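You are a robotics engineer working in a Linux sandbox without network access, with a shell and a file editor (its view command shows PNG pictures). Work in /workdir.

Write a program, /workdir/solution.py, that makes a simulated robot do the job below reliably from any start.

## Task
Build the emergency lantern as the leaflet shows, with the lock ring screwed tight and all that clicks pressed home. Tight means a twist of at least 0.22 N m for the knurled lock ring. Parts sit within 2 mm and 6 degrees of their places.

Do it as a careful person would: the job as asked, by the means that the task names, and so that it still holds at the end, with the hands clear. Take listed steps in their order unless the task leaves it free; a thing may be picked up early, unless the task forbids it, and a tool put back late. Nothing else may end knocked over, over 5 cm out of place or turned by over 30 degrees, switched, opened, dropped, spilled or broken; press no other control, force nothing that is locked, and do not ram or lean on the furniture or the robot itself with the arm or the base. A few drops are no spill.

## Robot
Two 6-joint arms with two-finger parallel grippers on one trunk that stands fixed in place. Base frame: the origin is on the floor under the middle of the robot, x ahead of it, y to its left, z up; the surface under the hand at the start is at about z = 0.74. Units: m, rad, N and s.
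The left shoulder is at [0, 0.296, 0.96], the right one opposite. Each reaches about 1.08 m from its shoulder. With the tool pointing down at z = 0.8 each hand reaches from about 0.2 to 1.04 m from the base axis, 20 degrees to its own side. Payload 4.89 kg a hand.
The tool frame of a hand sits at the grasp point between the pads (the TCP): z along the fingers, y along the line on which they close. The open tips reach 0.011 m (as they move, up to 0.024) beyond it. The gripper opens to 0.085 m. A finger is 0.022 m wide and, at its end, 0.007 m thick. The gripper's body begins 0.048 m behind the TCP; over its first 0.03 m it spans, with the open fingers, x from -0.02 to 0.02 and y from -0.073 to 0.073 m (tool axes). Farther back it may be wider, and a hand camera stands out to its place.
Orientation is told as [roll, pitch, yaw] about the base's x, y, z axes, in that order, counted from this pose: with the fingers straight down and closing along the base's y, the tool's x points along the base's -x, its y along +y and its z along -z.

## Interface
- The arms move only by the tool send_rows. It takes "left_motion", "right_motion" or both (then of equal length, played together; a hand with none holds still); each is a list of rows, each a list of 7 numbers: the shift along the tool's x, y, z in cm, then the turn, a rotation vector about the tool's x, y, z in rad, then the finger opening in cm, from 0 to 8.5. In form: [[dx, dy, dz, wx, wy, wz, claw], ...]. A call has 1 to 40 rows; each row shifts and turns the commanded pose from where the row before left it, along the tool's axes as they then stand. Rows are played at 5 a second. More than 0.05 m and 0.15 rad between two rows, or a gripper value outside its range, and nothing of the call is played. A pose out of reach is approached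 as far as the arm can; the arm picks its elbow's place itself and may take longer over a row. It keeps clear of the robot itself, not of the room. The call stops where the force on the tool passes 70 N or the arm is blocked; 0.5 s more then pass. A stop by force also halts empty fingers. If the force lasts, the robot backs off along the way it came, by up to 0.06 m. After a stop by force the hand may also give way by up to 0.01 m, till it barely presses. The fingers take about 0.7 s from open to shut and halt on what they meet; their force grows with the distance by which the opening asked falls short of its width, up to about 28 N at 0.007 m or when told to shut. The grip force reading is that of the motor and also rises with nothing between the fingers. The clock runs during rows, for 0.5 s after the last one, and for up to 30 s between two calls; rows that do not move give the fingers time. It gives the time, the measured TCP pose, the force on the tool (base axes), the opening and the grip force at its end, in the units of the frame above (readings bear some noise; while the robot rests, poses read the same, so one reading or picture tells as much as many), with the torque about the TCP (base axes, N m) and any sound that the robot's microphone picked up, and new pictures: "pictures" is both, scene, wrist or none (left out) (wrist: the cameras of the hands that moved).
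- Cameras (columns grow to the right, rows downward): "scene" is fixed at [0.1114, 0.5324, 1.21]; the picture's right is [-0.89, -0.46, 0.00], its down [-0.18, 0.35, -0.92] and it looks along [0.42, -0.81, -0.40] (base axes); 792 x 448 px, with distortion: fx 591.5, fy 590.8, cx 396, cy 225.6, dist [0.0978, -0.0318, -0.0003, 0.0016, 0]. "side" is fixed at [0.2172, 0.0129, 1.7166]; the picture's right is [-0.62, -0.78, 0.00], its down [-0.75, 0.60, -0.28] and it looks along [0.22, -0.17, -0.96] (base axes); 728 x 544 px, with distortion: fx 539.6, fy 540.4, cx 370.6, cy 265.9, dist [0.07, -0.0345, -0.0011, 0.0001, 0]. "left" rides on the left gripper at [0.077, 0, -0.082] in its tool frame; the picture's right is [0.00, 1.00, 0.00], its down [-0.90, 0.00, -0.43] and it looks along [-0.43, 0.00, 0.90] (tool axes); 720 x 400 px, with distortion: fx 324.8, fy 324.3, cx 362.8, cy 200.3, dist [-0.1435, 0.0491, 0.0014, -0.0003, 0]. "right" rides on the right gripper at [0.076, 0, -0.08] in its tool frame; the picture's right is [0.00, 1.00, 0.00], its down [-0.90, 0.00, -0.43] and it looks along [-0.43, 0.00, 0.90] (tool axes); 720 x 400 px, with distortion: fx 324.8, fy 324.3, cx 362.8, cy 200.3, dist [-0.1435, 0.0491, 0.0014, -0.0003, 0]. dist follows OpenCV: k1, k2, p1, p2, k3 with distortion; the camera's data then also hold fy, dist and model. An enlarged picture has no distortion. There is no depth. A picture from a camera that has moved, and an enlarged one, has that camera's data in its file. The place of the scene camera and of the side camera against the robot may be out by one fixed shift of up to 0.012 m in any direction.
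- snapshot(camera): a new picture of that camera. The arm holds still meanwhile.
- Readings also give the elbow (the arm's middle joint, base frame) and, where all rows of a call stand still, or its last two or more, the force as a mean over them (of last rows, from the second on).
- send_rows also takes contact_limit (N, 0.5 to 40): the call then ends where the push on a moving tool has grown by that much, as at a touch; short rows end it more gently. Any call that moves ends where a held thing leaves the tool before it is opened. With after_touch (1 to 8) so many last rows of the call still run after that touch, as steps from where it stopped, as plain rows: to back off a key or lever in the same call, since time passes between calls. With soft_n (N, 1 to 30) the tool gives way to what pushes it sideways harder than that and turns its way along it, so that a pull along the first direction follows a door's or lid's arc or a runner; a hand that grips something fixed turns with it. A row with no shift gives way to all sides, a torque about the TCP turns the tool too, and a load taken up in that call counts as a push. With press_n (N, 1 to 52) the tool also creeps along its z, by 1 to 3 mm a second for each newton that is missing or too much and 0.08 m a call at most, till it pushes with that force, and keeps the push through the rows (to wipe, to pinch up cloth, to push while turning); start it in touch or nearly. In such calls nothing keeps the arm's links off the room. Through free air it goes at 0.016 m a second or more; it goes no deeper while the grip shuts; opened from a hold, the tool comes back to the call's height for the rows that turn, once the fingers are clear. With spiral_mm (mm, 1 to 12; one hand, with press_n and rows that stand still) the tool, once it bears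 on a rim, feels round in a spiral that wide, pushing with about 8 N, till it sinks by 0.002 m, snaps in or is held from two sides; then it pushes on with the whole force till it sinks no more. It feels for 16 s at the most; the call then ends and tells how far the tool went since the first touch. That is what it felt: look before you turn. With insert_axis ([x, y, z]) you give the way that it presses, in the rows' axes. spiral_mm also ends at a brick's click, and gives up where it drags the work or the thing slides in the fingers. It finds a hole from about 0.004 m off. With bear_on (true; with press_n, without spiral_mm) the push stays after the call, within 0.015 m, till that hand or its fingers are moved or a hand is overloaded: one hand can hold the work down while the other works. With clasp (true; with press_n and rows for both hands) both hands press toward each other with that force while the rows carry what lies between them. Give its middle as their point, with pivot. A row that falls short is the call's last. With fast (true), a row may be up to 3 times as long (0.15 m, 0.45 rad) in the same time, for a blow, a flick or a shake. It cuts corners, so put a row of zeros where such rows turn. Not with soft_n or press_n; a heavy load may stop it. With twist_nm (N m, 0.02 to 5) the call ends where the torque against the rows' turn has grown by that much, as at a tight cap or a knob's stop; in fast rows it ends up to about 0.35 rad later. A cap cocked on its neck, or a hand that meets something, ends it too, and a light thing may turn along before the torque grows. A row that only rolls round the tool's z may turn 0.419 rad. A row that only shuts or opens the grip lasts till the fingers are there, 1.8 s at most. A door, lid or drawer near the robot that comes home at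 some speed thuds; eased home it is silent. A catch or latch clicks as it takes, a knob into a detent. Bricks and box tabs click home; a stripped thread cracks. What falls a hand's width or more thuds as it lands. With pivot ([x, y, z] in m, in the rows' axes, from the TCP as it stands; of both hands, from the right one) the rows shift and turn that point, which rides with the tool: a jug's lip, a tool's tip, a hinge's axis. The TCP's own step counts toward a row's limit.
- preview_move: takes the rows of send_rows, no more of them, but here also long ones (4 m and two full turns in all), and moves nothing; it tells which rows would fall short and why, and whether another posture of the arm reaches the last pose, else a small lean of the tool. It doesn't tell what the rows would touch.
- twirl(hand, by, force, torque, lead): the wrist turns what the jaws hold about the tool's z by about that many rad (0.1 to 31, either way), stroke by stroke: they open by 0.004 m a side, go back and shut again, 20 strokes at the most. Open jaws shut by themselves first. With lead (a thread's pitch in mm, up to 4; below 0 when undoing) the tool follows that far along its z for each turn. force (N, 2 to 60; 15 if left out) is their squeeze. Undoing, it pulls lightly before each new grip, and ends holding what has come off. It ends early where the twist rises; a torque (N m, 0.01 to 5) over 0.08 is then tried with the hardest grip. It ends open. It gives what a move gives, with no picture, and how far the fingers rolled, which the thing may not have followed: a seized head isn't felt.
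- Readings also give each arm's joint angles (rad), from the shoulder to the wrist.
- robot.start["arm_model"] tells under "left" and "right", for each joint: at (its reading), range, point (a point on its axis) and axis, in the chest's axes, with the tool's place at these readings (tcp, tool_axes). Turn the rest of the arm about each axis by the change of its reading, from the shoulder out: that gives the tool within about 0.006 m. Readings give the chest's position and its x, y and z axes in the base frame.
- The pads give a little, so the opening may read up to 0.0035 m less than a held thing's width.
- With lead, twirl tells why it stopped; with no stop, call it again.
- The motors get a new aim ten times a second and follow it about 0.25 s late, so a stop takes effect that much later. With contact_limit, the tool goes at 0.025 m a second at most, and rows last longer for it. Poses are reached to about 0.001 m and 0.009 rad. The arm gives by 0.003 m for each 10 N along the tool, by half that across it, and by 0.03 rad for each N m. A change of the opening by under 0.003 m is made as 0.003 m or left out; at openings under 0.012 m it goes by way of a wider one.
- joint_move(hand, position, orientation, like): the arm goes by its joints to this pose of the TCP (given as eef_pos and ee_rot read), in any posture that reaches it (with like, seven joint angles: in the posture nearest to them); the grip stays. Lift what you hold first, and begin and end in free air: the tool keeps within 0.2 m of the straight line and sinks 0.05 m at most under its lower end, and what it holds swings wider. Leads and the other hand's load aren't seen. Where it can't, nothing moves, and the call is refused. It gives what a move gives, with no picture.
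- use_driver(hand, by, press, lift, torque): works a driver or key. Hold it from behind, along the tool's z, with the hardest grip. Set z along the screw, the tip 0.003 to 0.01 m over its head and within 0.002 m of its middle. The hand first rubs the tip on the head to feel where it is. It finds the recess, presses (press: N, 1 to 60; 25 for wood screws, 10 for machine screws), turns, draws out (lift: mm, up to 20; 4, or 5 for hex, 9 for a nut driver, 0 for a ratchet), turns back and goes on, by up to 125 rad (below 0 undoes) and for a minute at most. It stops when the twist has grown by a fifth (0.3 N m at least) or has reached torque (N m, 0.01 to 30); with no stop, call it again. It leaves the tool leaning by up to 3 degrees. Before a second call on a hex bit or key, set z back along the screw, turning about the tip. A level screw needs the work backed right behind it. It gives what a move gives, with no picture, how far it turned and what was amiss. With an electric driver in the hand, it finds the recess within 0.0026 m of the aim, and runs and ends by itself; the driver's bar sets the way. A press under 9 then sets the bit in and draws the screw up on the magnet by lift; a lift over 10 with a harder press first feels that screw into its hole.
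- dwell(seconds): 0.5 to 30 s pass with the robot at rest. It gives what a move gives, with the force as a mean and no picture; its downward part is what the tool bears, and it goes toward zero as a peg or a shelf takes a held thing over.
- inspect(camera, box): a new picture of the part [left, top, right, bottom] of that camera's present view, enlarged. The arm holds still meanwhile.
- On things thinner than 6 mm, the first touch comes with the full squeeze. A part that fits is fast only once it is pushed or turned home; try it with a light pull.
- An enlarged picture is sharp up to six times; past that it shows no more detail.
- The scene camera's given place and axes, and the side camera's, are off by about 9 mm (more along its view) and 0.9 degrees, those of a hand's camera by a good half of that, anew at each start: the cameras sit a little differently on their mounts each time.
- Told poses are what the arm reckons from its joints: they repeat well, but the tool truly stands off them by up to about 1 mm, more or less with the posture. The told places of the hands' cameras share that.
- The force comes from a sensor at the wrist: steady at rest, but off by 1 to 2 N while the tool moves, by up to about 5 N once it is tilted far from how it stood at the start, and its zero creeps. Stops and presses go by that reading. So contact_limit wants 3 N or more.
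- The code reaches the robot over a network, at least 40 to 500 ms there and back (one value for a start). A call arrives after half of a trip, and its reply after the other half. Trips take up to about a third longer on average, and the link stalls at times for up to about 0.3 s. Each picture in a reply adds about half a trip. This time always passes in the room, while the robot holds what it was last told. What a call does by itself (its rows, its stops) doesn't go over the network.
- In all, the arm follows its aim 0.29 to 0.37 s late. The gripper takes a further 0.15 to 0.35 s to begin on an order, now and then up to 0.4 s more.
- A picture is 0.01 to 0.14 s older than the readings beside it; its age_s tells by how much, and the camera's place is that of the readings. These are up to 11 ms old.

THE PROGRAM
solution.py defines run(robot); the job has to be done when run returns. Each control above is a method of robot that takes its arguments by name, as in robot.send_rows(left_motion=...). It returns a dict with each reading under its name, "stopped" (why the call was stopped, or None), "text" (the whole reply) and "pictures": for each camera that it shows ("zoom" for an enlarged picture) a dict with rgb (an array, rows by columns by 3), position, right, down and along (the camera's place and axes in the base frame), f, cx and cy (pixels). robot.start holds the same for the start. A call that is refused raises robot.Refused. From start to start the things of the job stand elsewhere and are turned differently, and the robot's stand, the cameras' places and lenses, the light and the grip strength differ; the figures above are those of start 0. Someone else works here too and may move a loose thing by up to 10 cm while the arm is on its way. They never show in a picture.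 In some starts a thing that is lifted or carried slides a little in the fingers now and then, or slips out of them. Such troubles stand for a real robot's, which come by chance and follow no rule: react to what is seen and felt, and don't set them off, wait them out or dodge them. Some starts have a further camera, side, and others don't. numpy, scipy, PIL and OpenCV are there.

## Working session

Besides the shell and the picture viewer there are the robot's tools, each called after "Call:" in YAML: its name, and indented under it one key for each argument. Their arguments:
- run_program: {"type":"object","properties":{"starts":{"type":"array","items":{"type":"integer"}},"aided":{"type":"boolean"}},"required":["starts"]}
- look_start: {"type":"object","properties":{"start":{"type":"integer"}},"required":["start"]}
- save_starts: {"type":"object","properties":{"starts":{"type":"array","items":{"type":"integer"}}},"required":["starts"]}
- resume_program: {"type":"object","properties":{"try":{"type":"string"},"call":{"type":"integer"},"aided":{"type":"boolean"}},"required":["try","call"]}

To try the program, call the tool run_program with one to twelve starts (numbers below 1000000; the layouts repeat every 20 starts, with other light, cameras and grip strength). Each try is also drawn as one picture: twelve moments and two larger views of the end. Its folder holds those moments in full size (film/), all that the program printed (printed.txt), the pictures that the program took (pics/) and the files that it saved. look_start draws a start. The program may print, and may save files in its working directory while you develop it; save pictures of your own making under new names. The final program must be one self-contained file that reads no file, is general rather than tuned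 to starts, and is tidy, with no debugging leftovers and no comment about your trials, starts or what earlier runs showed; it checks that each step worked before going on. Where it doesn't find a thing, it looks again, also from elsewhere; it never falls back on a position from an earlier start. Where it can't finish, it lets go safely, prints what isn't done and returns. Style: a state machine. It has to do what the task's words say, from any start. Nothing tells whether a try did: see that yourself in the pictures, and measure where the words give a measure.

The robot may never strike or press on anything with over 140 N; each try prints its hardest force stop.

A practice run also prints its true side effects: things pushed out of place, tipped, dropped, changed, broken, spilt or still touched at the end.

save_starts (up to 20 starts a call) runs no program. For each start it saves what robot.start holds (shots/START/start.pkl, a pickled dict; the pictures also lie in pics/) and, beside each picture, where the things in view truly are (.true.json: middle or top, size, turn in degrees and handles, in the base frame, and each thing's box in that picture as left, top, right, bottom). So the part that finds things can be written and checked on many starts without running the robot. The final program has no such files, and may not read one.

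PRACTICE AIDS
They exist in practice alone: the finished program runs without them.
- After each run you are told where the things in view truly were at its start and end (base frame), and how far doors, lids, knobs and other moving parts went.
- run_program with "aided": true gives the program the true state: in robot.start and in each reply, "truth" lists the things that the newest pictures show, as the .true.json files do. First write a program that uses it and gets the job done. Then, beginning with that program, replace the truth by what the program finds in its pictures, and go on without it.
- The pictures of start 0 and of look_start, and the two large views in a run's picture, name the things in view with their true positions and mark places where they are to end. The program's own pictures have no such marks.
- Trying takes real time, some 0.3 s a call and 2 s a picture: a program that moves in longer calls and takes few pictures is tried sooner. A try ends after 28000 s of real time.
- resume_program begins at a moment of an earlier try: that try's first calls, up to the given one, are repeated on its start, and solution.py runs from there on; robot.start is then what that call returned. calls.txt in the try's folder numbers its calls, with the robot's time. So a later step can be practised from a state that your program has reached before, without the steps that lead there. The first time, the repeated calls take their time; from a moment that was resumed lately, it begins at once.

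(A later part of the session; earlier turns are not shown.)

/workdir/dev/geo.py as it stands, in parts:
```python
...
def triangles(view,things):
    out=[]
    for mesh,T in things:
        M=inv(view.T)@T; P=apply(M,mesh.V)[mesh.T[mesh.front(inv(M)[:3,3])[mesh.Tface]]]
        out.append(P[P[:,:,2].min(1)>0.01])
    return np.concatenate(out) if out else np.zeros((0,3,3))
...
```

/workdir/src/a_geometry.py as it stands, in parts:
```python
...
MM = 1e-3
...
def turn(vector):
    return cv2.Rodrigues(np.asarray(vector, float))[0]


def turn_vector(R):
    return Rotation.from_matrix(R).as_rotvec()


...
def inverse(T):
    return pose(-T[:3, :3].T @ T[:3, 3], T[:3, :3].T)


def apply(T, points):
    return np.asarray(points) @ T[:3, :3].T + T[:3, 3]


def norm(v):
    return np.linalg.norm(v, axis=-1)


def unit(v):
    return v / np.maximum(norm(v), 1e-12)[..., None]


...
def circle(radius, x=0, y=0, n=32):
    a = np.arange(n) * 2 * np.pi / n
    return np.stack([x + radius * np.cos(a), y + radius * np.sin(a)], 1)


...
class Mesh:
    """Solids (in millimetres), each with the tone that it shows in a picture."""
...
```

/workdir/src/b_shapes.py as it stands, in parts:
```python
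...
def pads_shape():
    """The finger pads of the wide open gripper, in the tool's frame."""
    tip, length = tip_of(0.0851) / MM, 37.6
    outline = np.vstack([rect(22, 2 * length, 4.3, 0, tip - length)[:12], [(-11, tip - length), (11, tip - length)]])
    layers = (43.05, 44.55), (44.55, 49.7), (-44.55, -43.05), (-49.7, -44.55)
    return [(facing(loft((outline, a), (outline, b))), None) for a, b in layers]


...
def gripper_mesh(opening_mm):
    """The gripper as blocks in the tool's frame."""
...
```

View /tmp/a.png

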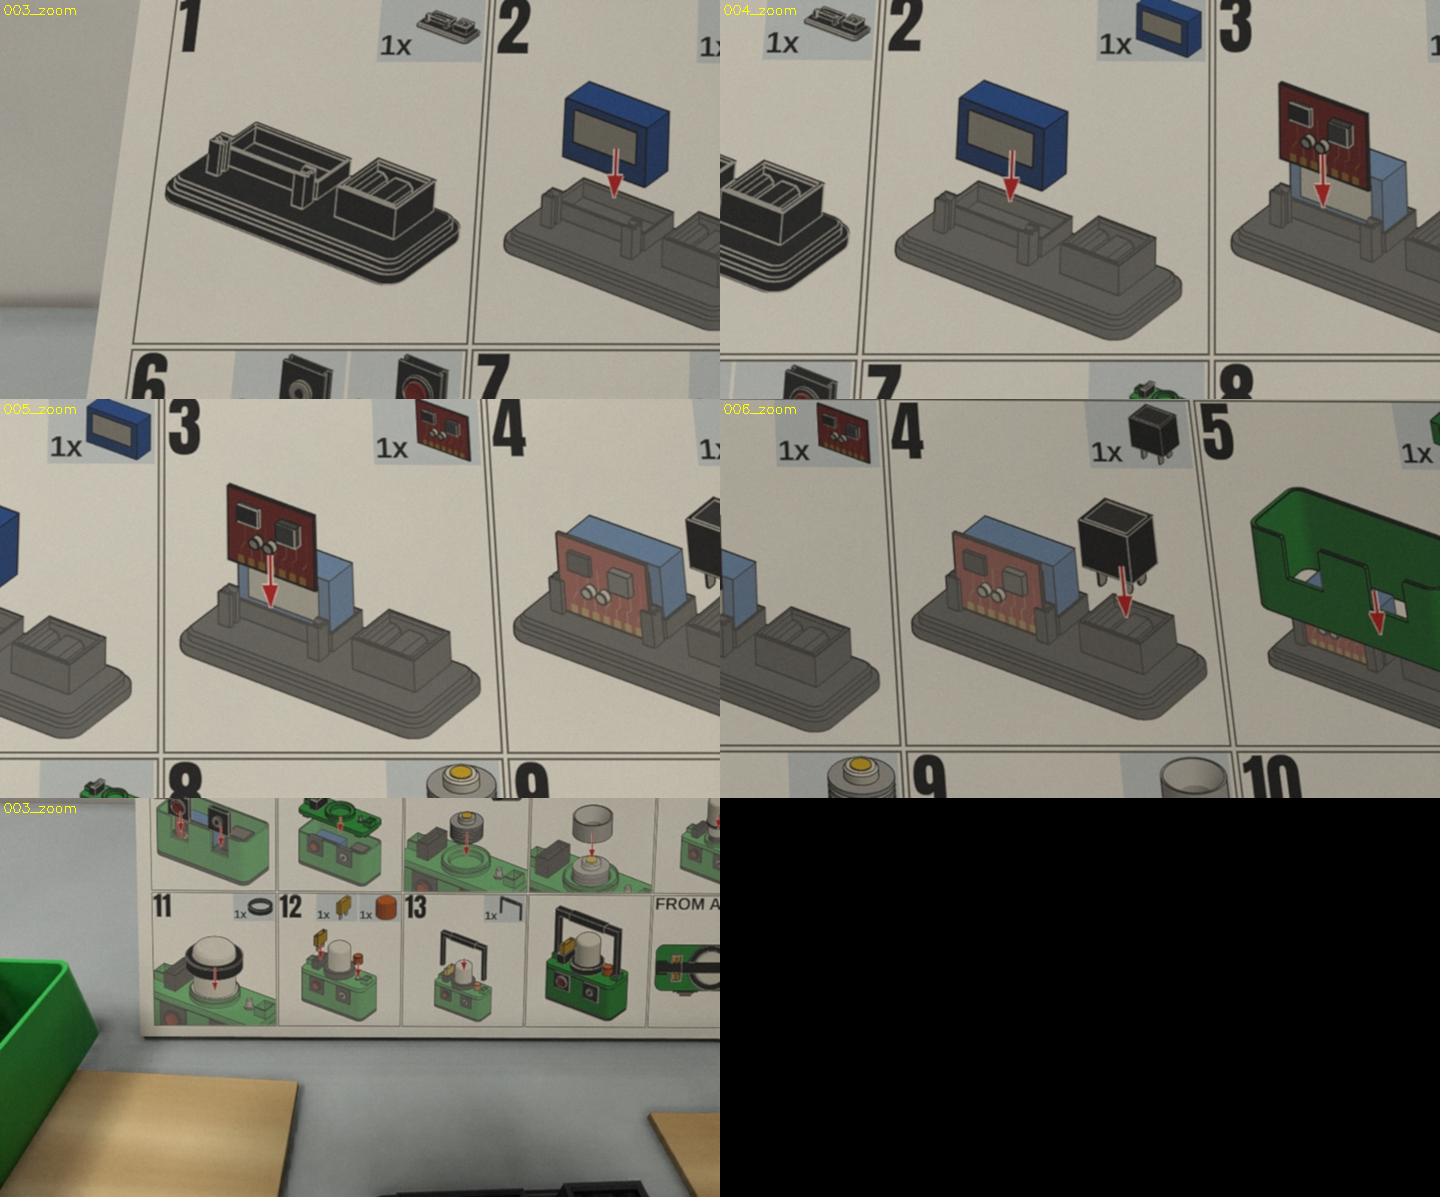

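```bash
cd /workdir && cat > src/c_vision.py <<'E'
# ---------------------------------------------------------------- pictures

def lookup(image, uv):
    """The image's values at pixel positions (..., 2)."""
    flat = np.asarray(uv, np.float32).reshape(-1, 2)
    padded = np.vstack([flat, np.zeros((256 - len(flat) % 256, 2), np.float32)]).reshape(-1, 256, 2)
    values = cv2.remap(image, padded, None, cv2.INTER_LINEAR, borderMode=cv2.BORDER_REPLICATE)
    return values.reshape(-1, *image.shape[2:])[:len(flat)].reshape(uv.shape[:-1] + image.shape[2:])


def ramp(x, start, end):
    return np.clip((x - start) / (end - start), 0, 1)


class View:
    """A picture of a hand camera, with the hand's pose at the time."""

    def __init__(self, rgb, f, centre, tool, width, camera):
        self.rgb, self.f, self.centre, self.tool, self.camera = rgb, f, np.array(centre), tool, camera
        self.gripper = gripper_mesh(round(width / MM)), tool
        self.size = np.array(rgb.shape[1::-1])
        self.maps = {}

    @property
    def pose(self):
        return self.tool @ self.camera.mount

    def pixels(self, points):
        return points[..., :2] / np.maximum(points[..., 2:], 1e-3) * self.f + self.centre

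    def project(self, points):
        return self.pixels(apply(inverse(self.pose), points))

    def scale(self, point):
        """Pixels a metre at that point."""
        return self.f / max(apply(inverse(self.pose), point)[2], 0.02)

    def inside(self, uv, margin=0):
        return ((uv > margin) & (uv < self.size - 1 - margin)).all(-1)

    def colours(self, blur):
        if blur not in self.maps:
            self.maps[blur] = np.log(cv2.GaussianBlur(self.rgb.astype(np.float32), (0, 0), blur) + 12)
        return self.maps[blur]

    def faces(self, things):
        """The triangles of the things that face the camera, in its frame."""
        found = [np.zeros((0, 3, 3))]
        for mesh, T in things:
            relative = inverse(self.pose) @ T
            corners = apply(relative, mesh.points)[mesh.triangles[mesh.fronts(inverse(relative)[:3, 3])[mesh.triangle_face]]]
            found.append(corners[corners[..., 2].min(1) > 0.01])
        return np.concatenate(found)

    def hidden(self, points, faces):
        """Which of the points, in the camera's frame, lie behind one of the faces."""
        result = np.zeros(len(points), bool)
        if not len(points):
            return result
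        uv, corners = self.pixels(points).astype(np.float32), self.pixels(faces).astype(np.float32)
        low, high = corners.min(1), corners.max(1)
        near = np.flatnonzero(((high > uv.min(0)) & (low < uv.max(0))).all(1))
        (u, v), (left, top), (right, bottom) = uv.T[..., None], low[near].T.copy(), high[near].T.copy()
        i, j = np.nonzero((u > left) & (u < right) & (v > top) & (v < bottom))
        spokes = corners[near[j]] - uv[i, None]
        a, b = spokes[:, [1, 2, 0]], spokes[:, [2, 0, 1]]
        shares = a[..., 0] * b[..., 1] - a[..., 1] * b[..., 0]
        area = shares.sum(1)
        within = (shares * area[:, None] >= 0).all(1) & (abs(area) > 1e-3)
        i, depth = i[within], area[within] / (shares[within] / faces[near[j[within]], :, 2]).sum(1)
        result[i[depth < points[i, 2] - 0.4 * MM]] = True
        return result


class Edges:
    """Points along those edges of a shape that a view shows."""

    def __init__(self, view, mesh, T, blockers=(), most=500):
        self.view = view
        relative = inverse(view.pose) @ T
        corners = apply(relative, mesh.points)
        fronts = mesh.fronts(inverse(relative)[:3, 3])[mesh.sides]
        drawn = (fronts[:, 0] != fronts[:, 1]) | (mesh.sharp & fronts[:, 0])
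        ends = corners[mesh.edges[drawn]]
        spans = view.pixels(ends[:, 1]) - view.pixels(ends[:, 0])
        total = np.cumsum(norm(spans))
        self.spacing = max(4, total[-1] / most)
        at = np.arange(min(self.spacing, total[-1]) / 2, total[-1], self.spacing)
        k = np.searchsorted(total, at)
        points = ends[k, 1] + (ends[k, 0] - ends[k, 1]) * ((total[k] - at) / norm(spans[k]))[:, None]
        normals = unit(spans[k]) @ [[0, -1], [1, 0]]
        aside = np.column_stack([normals, 0 * at]) * points[:, 2:] / view.f
        own, others = view.faces([(mesh, T)]), view.faces(blockers)
        seen = view.inside(view.pixels(points), 4)
        for offset, faces in ((4, others), (-4, others), (0, own)):
            seen[seen] = ~view.hidden((points + offset * aside)[seen], faces)
        ahead, behind = (view.hidden(9 * (points + offset * aside)[seen], own) for offset in (1.5, -1.5))
        self.points = apply(inverse(relative), points[seen])
        self.normals = np.where((ahead & ~behind)[:, None], -normals[seen], normals[seen])
        self.outline = ahead != behind

    def match(self, T, reach):
        """For each point, how many pixels off the likeliest step in colour lies, and how clear it is."""
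        step = max(1., reach / 10)
        image = self.view.colours(round(max(0.7, 0.6 * step) * 2 + 0.6) / 2 - 0.3)
        offsets = np.arange(-np.ceil(reach / step) - 2, np.ceil(reach / step) + 2.5) * step
        lines = self.view.project(apply(T, self.points))[:, None] + self.normals[:, None] * offsets[:, None]
        along = 1.5 * step * self.normals[:, None, ::-1] * [-1, 1]
        colours = lookup(image, np.stack([lines - along, lines, lines + along])).mean(0)
        change = norm(colours[:, 2:] - colours[:, :-2])
        before, here, after = change[:, :-2], change[:, 1:-1], change[:, 2:]
        peak = (here >= before) & (here > after)
        offsets = offsets[2:-2] + step / 2 * (before - after) / np.where(peak, before - 2 * here + after - 1e-9, -np.inf)
        clarity = peak * here ** 2 / (here ** 2 + 0.12 ** 2)
        best = np.argmax(clarity * np.sqrt(np.minimum(here, 1)) * np.exp(-0.5 * (offsets / (0.6 * reach)) ** 2), 1)
        return offsets[np.arange(len(best)), best], clarity[np.arange(len(best)), best]


def fit(mesh, T, views, frame, slack, reaches, blockers=lambda view: ()):
    """Moves a shape until its edges lie on those in the pictures.

    slack says how far it may be expected to be off, along and about the axes of frame;
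    reaches say how far off an edge is looked for, round by round.
    """
    change, start, stiffness = np.zeros(6), T, 1 / np.square(slack)
    for reach in reaches:
        sets = [edges for edges in (Edges(view, mesh, T, blockers(view)) for view in views) if len(edges.points) > 8]
        for _ in range(3):
            matrix, pull = np.diag(stiffness), -stiffness * change
            for edges in sets:
                view, points = edges.view, apply(T, edges.points)
                scale, seen = view.scale(points.mean(0)), apply(inverse(view.pose), points)
                pixels = max(reach * scale, 2.)
                offsets, clarity = edges.match(T, pixels)
                weights = clarity * np.maximum(0, 1 - (offsets / pixels) ** 2) ** 2 * np.where(edges.outline, 1, 0.6)
                weights *= min(1, 150 / len(points)) / (0.5 * pixels) ** 2
                slope = np.column_stack([edges.normals, -(edges.normals * seen[:, :2]).sum(1) / seen[:, 2]])
                slope = (slope * view.f / seen[:, 2:]) @ view.pose[:3, :3].T @ frame[:3, :3]
                rows = np.column_stack([slope, np.cross(apply(inverse(frame), points) - change[:3], slope)])
                # Blur makes an outline look wider or narrower; that swell is left free.
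                swell = (weights * edges.outline) @ np.column_stack([rows, offsets, edges.outline])
                share = swell[:6] / (swell[7] + 1 / (0.5 + 0.05 * MM * scale) ** 2)
                matrix += rows.T @ (rows * weights[:, None]) - np.outer(share, swell[:6])
                pull += rows.T @ (weights * offsets) - share * swell[6]
            change = change + np.linalg.solve(matrix, pull)
            T = frame @ pose(change[:3], turn(change[3:])) @ inverse(frame) @ start
    return T


def edge_support(mesh, T, views, blockers=lambda view: (), tolerance=0.6 * MM):
    """The share of a shape's outline, and of its inner edges, that the pictures bear out, and the outline's length."""
    sums = np.zeros((2, 2))
    for view in views:
        edges = Edges(view, mesh, T, blockers(view))
        if len(edges.points):
            scale = view.scale(apply(T, mesh.middle))
            pixels = max(tolerance * scale, 1.3)
            offsets, clarity = edges.match(T, 1.5 * pixels)
            found = clarity * np.exp(-0.5 * (offsets / pixels) ** 2)
            sums += np.array([[found[chosen].sum(), chosen.sum()] for chosen in (edges.outline, ~edges.outline)]) * edges.spacing / scale
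    return *(sums[:, 0] / np.maximum(sums[:, 1], 1e-6)), sums[0, 1]


class Camera:
    """Where a hand camera truly sits, and what the table's grey looks like to it."""

    def __init__(self):
        self.mount = pose([0.0768, 0, -0.081], turn([0, -0.4467, 0]) @ turn([0, 0, np.pi / 2]))
        self.grey = np.full(3, 160.)

    def calibrate(self, views):
        """Corrects the mount with pictures of the wide open finger pads; returns how well they fit."""
        pads, tool, frame = Mesh(pads_shape()), views[0].tool, views[0].pose
        shifts = np.mgrid[-14:15, -14:15, -24:25:2].reshape(3, -1).T * MM
        scores = np.zeros(len(shifts))
        for view in views:
            edges = Edges(view, pads, tool, most=200)
            points = apply(inverse(frame) @ tool, edges.points[edges.outline])
            uv, out = view.pixels(points + shifts[:, None]), 3 * edges.normals[edges.outline]
            light = view.colours(1.7).mean(2)
            scores += (np.clip(lookup(light, uv + out) - lookup(light, uv - out), -0.3, 0.6) * view.inside(uv)).sum(1)
        found = pose(frame[:3, :3] @ shifts[np.argmax(scores)]) @ tool
        found = fit(pads, found, views, frame, [0.008, 0.008, 0.012, 0.01, 0.01, 0.01], np.array([2, 1, 0.5, 0.3]) * MM)
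        self.mount = inverse(found) @ frame
        return edge_support(pads, tool, views, tolerance=0.25 * MM)[0]


E
cat > dev/lib.py <<'E'
"""dev helper: loads the src modules and survey logs"""
import glob,pickle,sys,os,time
os.environ.setdefault('OMP_NUM_THREADS','1'); os.environ.setdefault('OPENBLAS_NUM_THREADS','1')
for f in sorted(glob.glob('/workdir/src/*.py')): exec(compile(open(f).read(),f,'exec'))
cv2.setNumThreads(1)
np.set_printoptions(suppress=True,linewidth=200,precision=2)
def survey(s):
    L,tr=pickle.load(open(glob.glob(f'/workdir/runs/00[678]_start{s}/log.pkl')[0],'rb'))
    cams={h:Camera() for h in('left','right')}
    return [View(e['rgb'],e['f'],e['c'],e['tool'],e['width'],cams[e['h']]) for e in L],cams,tr
def draw(view,things,blockers=(),img=None,gamma=0.8):
    img=(255*(view.rgb[:,:,::-1]/255.)**gamma).astype(np.uint8).copy() if img is None else img
    for m,T in things:
        e=Edges(view,m,T,[b for b in blockers if b[0] is not m],most=1200)
        for (u,v),o in zip(view.project(apply(T,e.points)),e.outline): cv2.circle(img,(int(u*16),int(v*16)),10,(0,0,255) if o else (255,255,0),-1,cv2.LINE_AA,4)
    return img
def montage(ims,out,cols=2,sc=1,names=None):
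    ims=[cv2.resize(i[::-1,::-1],None,fx=sc,fy=sc,interpolation=cv2.INTER_AREA) for i in ims]
    for i,n in zip(ims,names or []): cv2.putText(i,str(n),(3,14),0,0.45,(0,255,255),1)
    H=max(i.shape[0] for i in ims);W=max(i.shape[1] for i in ims); M=np.zeros((-(-len(ims)//cols)*H,cols*W,3),np.uint8)
    for k,i in enumerate(ims): M[k//cols*H:k//cols*H+i.shape[0],k%cols*W:k%cols*W+i.shape[1]]=i
    cv2.imwrite(out,M)
def tw(T): return np.r_[T[:3,3],turn_vector(T[:3,:3])]*1000
E
cat > /tmp/t1.py <<'E'
exec(open('/workdir/dev/lib.py').read())
N=Camera().mount; ims=[]
for s in range(100,120):
    V,cams,tr=survey(s); out=[]
    for h,k in(('left',0),('right',4)):
        t=time.time(); q=cams[h].calibrate(V[k:k+3]); out.append(f'{h} {q:.2f} {tw(inverse(N)@cams[h].mount).round(1)} {time.time()-t:.1f}s')
        if s in(100,105): ims+=[draw(v,[(Mesh(pads_shape()),v.tool)]) for v in V[k:k+3]]
    print(s,*out)
montage(ims,'/tmp/a.png',3,0.7)
E
python /tmp/t1.py
```

```text
100 left 0.89 [-1.  -0.3  5.5 17.  -2.3 -7.1] 0.3s right 0.82 [ 1.2  1.  -2.2 10.  -2.5  6.3] 0.3s
101 left 0.82 [-6.3 -2.7 -4.4  4.   2.6  7.2] 0.2s right 0.55 [ -4.  -13.4  -6.    1.3  -2.1  10.7] 0.2s
102 left 0.79 [-3.4  0.1 -8.1  8.9 11.6 -1.7] 0.2s right 0.40 [-2.3 -4.2 -3.3 -2.3 -2.2 -5.7] 0.2s
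103 left 0.81 [-3.6 -1.9  0.1 -0.4  0.1 -5.1] 0.2s right 0.43 [-5.6 -2.7 -2.7 -9.   1.3  4.8] 0.2s
104 left 0.88 [ 0.6 -0.2 -0.9  8.9 -7.4  7.4] 0.2s right 0.86 [-1.6  3.3  0.3  6.4 -3.9  4.8] 0.2s
105 left 0.45 [-1.5 -5.1 -2.4 12.6  3.2  3.8] 0.2s right 0.38 [-0.7 -2.5 -7.   2.7  2.3  1.3] 0.2s
106 left 0.43 [-12.6  -9.2   1.    2.7   0.8  -5.9] 0.2s right 0.78 [ -4.   -2.1 -14.5   5.3   6.8   3.1] 0.2s
107 left 0.40 [  3.7  -3.9  -6.1   2.1   6.7 -17.2] 0.2s right 0.79 [-3.7  3.6  2.2  1.   1.8 -5.3] 0.2s
108 left 0.50 [ -2.3  -4.9 -14.3   0.1  11.3  -0.2] 0.2s right 0.89 [ 1.8  0.   4.9  3.5  5.4 -5.8] 0.2s
109 left 0.38 [-7.1 -1.9 -7.4  2.8  4.8  2.9] 0.3s right 0.37 [-1.4 -1.4 -3.3  2.5  0.8 -1.1] 0.2s
110 left 0.86 [-2.5  1.6  3.5 -5.6  5.9 -5.6] 0.2s right 0.77 [ 1.6  4.1 -6.1 14.4 -1.9  3.8] 0.2s
111 left 0.35 [  1.6  -5.9 -13.8   3.    3.2  -7.2] 0.2s right 0.36 [-1.8 -1.  -3.6  4.6 -6.5 -5. ] 0.2s
112 left 0.44 [ -2.5   0.4 -19.5   7.9  -6.8  -2.2] 0.2s right 0.43 [ 1.7 -8.1 -7.  -1.4  5.8 -4.1] 0.2s
113 left 0.40 [ 5.1 -2.  -6.3  1.8  5.2  9.3] 0.2s right 0.84 [-1.7 -0.3 -5.3  5.8  6.5 -0. ] 0.2s
114 left 0.77 [-1.3 -0.  -9.1 12.7  4.3  4.6] 0.2s right 0.33 [-8.1 -5.8 -3.2  2.1  0.3  5.1] 0.3s
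115 left 0.89 [-3.3  3.8 14.4  7.   3.4  4.2] 0.2s right 0.45 [-7.4  3.8 -9.7 -2.9  0.4 18.7] 0.2s
116 left 0.40 [  2.9  -1.6 -11.7   2.1   2.7  -0.8] 0.2s right 0.84 [-4.5 -0.5  1.6  3.3 -1.8 -0.4] 0.2s
117 left 0.83 [ 5.4 -7.2 -7.3  3.6 -3.  -3.1] 0.2s right 0.80 [ 5.1 -0.6 -4.4 -3.1 -2.8  0.7] 0.2s
118 left 0.46 [ 2.1 -4.5 -3.  -2.5 -2.7  7.9] 0.2s right 0.38 [ 4.4 -5.1 -1.8 -1.5 -5.2 -7.1] 0.2s
119 left 0.55 [  0.2  -8.8 -21.5  -0.9   8.9 -11.9] 0.2s right 0.87 [ 1.2  0.4 10.8  2.8 14.5 -3.4] 0.2s
```

View /tmp/a.png

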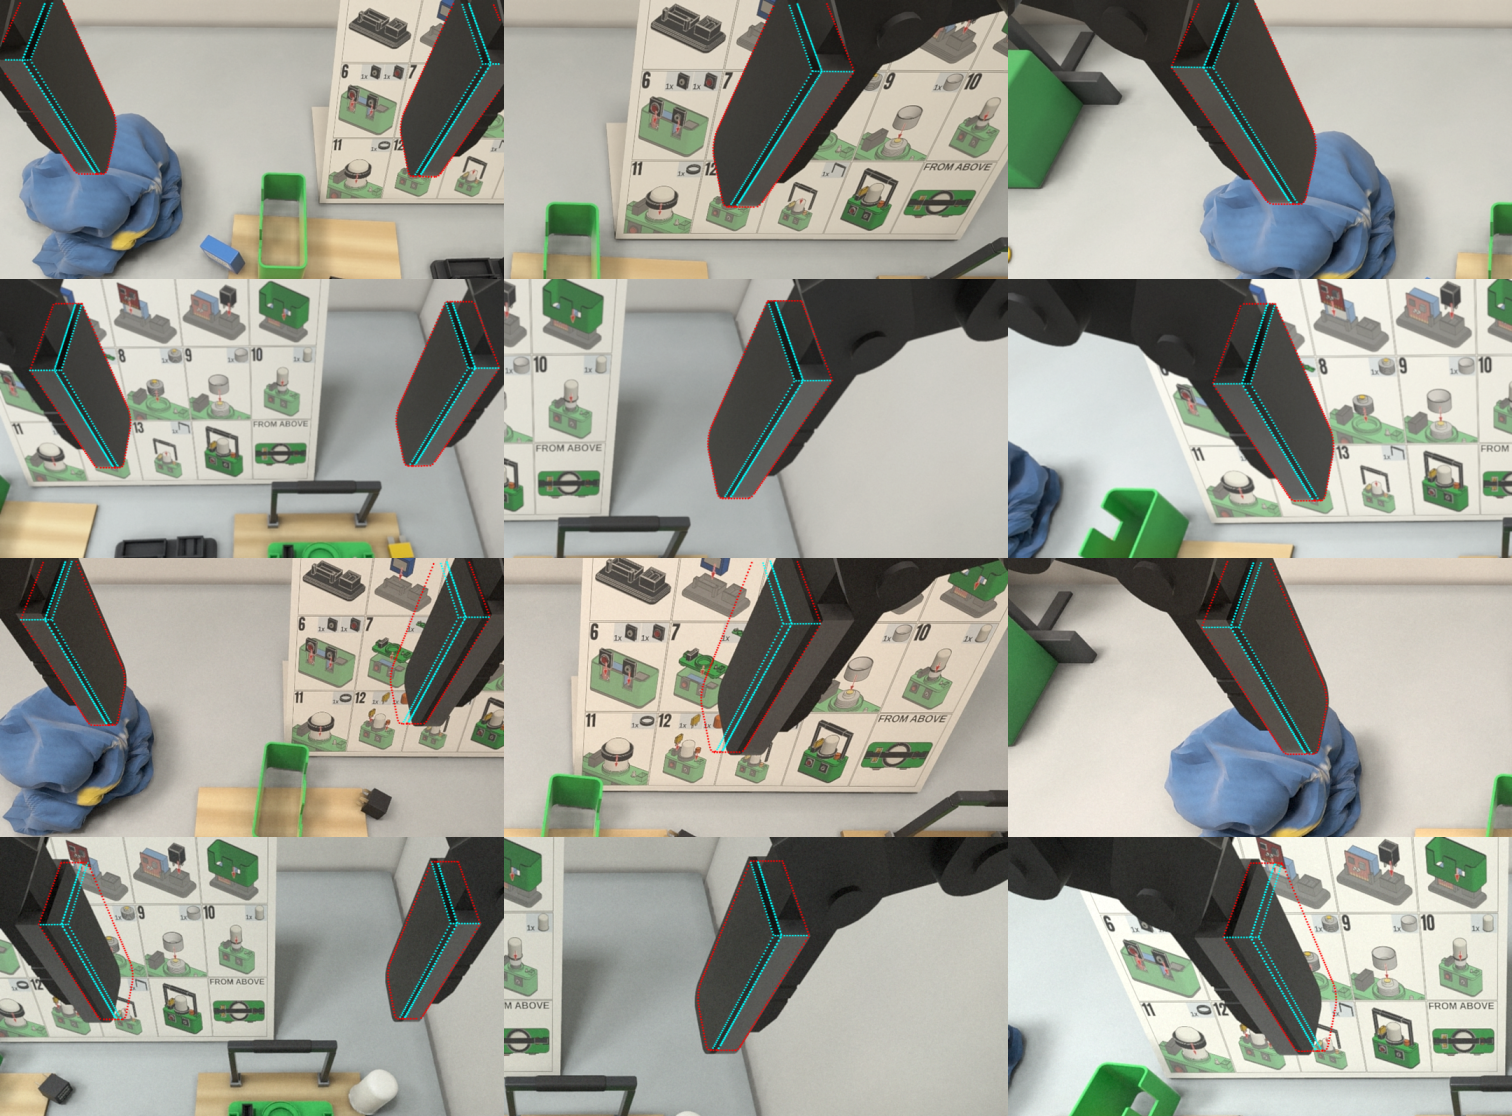

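```bash
cd /workdir && python - <<'E'
import re
p='src/c_vision.py'; s=open(p).read()
old=s[s.index("        shifts = np.mgrid"):s.index("        found = pose(frame[:3, :3] @ shifts")]
new='''        shifts = np.mgrid[-16:17, -16:17, -26:27:2].reshape(3, -1).T * MM
        scores = np.zeros((len(shifts), 2))
        for view in views:
            edges = Edges(view, pads, tool, most=160)
            points = edges.points[edges.outline]
            uv, out = view.pixels(apply(inverse(frame) @ tool, points) + shifts[:, None]), 9 * edges.normals[edges.outline]
            light = ramp(view.colours(4).mean(2) - np.log(self.grey.mean()), -0.9, -0.4)
            scores += ((lookup(light, uv + out) - lookup(light, uv - out)) * view.inside(uv)) @ (points[:, 1:2] * [1, -1] > 0)
'''
s=s.replace(old,new).replace("shifts[np.argmax(scores)]","shifts[np.argmax(scores.min(1))]").replace("np.array([2, 1, 0.5, 0.3])","np.array([3, 2, 1, 0.5, 0.3])")
open(p,'w').write(s)
E
python /tmp/t1.py
```

```text
100 left 0.89 [-1.  -0.3  5.5 17.  -2.3 -7.1] 0.4s right 0.82 [ 1.2  1.  -2.2 10.  -2.5  6.3] 0.3s
101 left 0.82 [-6.3 -2.7 -4.4  4.   2.6  7.2] 0.3s right 0.92 [-3.5 -7.8  2.4  7.2 -3.6 11.2] 0.3s
102 left 0.55 [-3.7 -1.6 -4.6  7.3 11.2 -6.7] 0.3s right 0.86 [-0.  -1.8  1.   0.8  0.6 -6.8] 0.3s
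103 left 0.63 [-3.7 -4.5  5.3 -1.4  1.1 -5.5] 0.3s right 0.86 [-3.2 -0.5  1.6 -6.7  4.   3.7] 0.4s
104 left 0.88 [ 0.6 -0.2 -0.9  8.9 -7.4  7.4] 0.3s right 0.86 [-1.6  3.3  0.3  6.4 -3.9  4.8] 0.3s
105 left 0.85 [-0.  -3.6  3.4 13.   6.8 -7.1] 0.2s right 0.83 [-2.9  0.  -2.5  7.4  1.5  2.6] 0.3s
106 left 0.91 [-8.7 -7.3  6.5  6.1 -1.5  3.2] 0.3s right 0.78 [ -4.   -2.1 -14.5   5.3   6.8   3.1] 0.3s
107 left 0.85 [ 2.  -2.  -0.5  5.8  5.  -4.4] 0.3s right 0.79 [-3.7  3.6  2.2  1.   1.8 -5.3] 0.3s
108 left 0.82 [-2.  -0.4 -5.   2.8 11.3  0.7] 0.3s right 0.89 [ 1.8  0.   4.9  3.5  5.4 -5.8] 0.3s
109 left 0.81 [-4.6  0.4 -2.8  4.9  7.6  1.5] 0.3s right 0.85 [ 0.8  0.9  1.1  4.3  3.3 -2.4] 0.3s
110 left 0.86 [-2.5  1.6  3.5 -5.6  5.9 -5.6] 0.3s right 0.77 [ 1.6  4.1 -6.1 14.4 -1.9  3.8] 0.3s
111 left 0.57 [-0.5 -4.2 -7.1  5.3  1.  -4. ] 0.3s right 0.87 [ 0.4  1.3  0.8  6.9 -3.9 -6.2] 0.3s
112 left 0.41 [  0.3   1.3  -8.9  -2.5  -2.3 -13.6] 0.3s right 0.88 [-0.6 -5.3 -2.5  2.8  4.3 -3. ] 0.3s
113 left 0.87 [ 2.3 -0.7 -0.   2.   4.7  6.6] 0.3s right 0.84 [-1.7 -0.3 -5.3  5.8  6.5 -0. ] 0.3s
114 left 0.77 [-1.3 -0.  -9.1 12.7  4.3  4.6] 0.3s right 0.83 [-5.6 -3.4  1.2  3.7  3.7  3.3] 0.3s
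115 left 0.89 [-3.3  3.8 14.4  7.   3.4  4.2] 0.3s right 0.83 [-6.5  5.4 -4.  -1.7  7.7 -2.9] 0.3s
116 left 0.77 [ 0.6  0.8 -7.   6.4  1.4  1.5] 0.3s right 0.84 [-4.5 -0.5  1.6  3.3 -1.8 -0.4] 0.3s
117 left 0.65 [ 5.7 -8.4 -5.   1.2 -3.2  1.1] 0.3s right 0.80 [ 5.1 -0.6 -4.4 -3.1 -2.8  0.7] 0.3s
118 left 0.83 [ 4.  -2.   1.2  1.5 -0.4  5.5] 0.3s right 0.89 [ 2.  -2.5  2.4  2.5 -7.2 -5.8] 0.3s
119 left 0.27 [  2.2  -3.   -6.1  12.    3.8 -11. ] 0.3s right 0.87 [ 1.2  0.4 10.8  2.8 14.5 -3.4] 0.3s
```

```bash
cd /workdir && python - <<'E'
p='src/c_vision.py'; s=open(p).read()
old=s[s.index("        found = pose(frame[:3, :3] @ shifts"):]
new='''        starts = [shifts[k::3][np.argmax(scores[k::3].min(1) - 200 * abs(shifts[k::3, 2] - depth))]
                  for k, depth in enumerate(())]
'''
new='''        results = []
        for depth in np.arange(-21, 22, 7) * MM:
            best = np.argmax(np.where(abs(shifts[:, 2] - depth) < 4 * MM, scores.min(1), -np.inf))
            found = fit(pads, pose(frame[:3, :3] @ shifts[best]) @ tool, views, frame,
                        [0.008, 0.008, 0.012, 0.01, 0.01, 0.01], np.array([3, 2, 1, 0.5, 0.3]) * MM)
            results.append((edge_support(pads, found, views, tolerance=0.25 * MM)[0], found))
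        support, found = max(results, key=lambda result: result[0])
        self.mount = inverse(found) @ frame
        return support


'''
s=s.replace(old,new).replace("view.colours(4).mean(2) - np.log","view.colours(4).max(2) - np.log")
open(p,'w').write(s)
E
python /tmp/t1.py
```

```text
100 left 0.89 [-1.  -0.3  5.5 17.  -2.3 -7.1] 0.7s right 0.82 [ 1.2  1.  -2.2 10.  -2.5  6.3] 0.7s
101 left 0.75 [-6.6 -2.5 -4.6  4.5  2.9  1.8] 0.6s right 0.92 [-3.5 -7.8  2.4  7.2 -3.6 11.2] 0.7s
102 left 0.79 [-3.4  0.1 -8.1  8.9 11.6 -1.7] 0.6s right 0.86 [-0.  -1.8  1.   0.8  0.6 -6.8] 0.6s
103 left 0.82 [-3.6 -1.9  0.1 -0.4  0.1 -5.1] 0.6s right 0.86 [-3.2 -0.5  1.6 -6.7  4.   3.7] 0.7s
104 left 0.88 [ 0.6 -0.2 -0.9  8.9 -7.4  7.4] 0.7s right 0.86 [-1.6  3.3  0.3  6.4 -3.9  4.8] 0.7s
105 left 0.91 [ 0.1 -3.   2.7 16.5  6.9 -5.5] 0.7s right 0.83 [-2.9  0.  -2.5  7.4  1.5  2.6] 0.7s
106 left 0.91 [-8.7 -7.3  6.5  6.1 -1.5  3.2] 0.6s right 0.78 [ -4.   -2.1 -14.5   5.3   6.8   3.1] 0.6s
107 left 0.85 [ 2.  -2.  -0.5  5.8  5.  -4.4] 0.7s right 0.79 [-3.7  3.6  2.2  1.   1.8 -5.3] 0.7s
108 left 0.82 [-2.  -0.4 -5.   2.8 11.3  0.7] 0.6s right 0.63 [ 2.5 -1.   6.9  1.8  5.1  3.8] 0.6s
109 left 0.81 [-4.6  0.4 -2.8  4.9  7.6  1.5] 0.6s right 0.85 [ 0.8  0.9  1.1  4.3  3.3 -2.4] 0.6s
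110 left 0.86 [-2.5  1.6  3.5 -5.6  5.9 -5.6] 0.6s right 0.77 [ 1.6  4.1 -6.1 14.4 -1.9  3.8] 0.7s
111 left 0.57 [-0.5 -4.2 -7.1  5.3  1.  -4. ] 0.6s right 0.87 [ 0.4  1.3  0.8  6.9 -3.9 -6.2] 0.6s
112 left 0.76 [ -0.6   1.9 -13.5   7.7  -6.7 -14.1] 0.6s right 0.88 [-0.6 -5.3 -2.5  2.8  4.3 -3. ] 0.7s
113 left 0.87 [ 2.3 -0.7 -0.   2.   4.7  6.6] 0.6s right 0.84 [-1.7 -0.3 -5.3  5.8  6.5 -0. ] 0.6s
114 left 0.77 [-1.3 -0.  -9.1 12.7  4.3  4.6] 0.6s right 0.83 [-5.6 -3.4  1.2  3.7  3.7  3.3] 0.7s
115 left 0.89 [-3.3  3.8 14.4  7.   3.4  4.2] 0.7s right 0.83 [-6.5  5.4 -4.  -1.7  7.7 -2.9] 0.7s
116 left 0.77 [ 0.6  0.8 -7.   6.5  1.5  1.5] 0.6s right 0.84 [-4.5 -0.5  1.6  3.3 -1.8 -0.4] 0.7s
117 left 0.83 [ 5.4 -7.2 -7.3  3.6 -3.  -3.1] 0.6s right 0.80 [ 5.1 -0.6 -4.4 -3.1 -2.8  0.7] 0.7s
118 left 0.83 [ 4.  -2.   1.2  1.5 -0.4  5.5] 0.7s right 0.89 [ 2.  -2.5  2.4  2.5 -7.2 -5.8] 0.7s
119 left 0.73 [  0.6  -3.5 -12.    2.8  11.1  -1.6] 0.7s right 0.87 [ 1.2  0.4 10.8  2.8 14.5 -3.4] 0.7s
```

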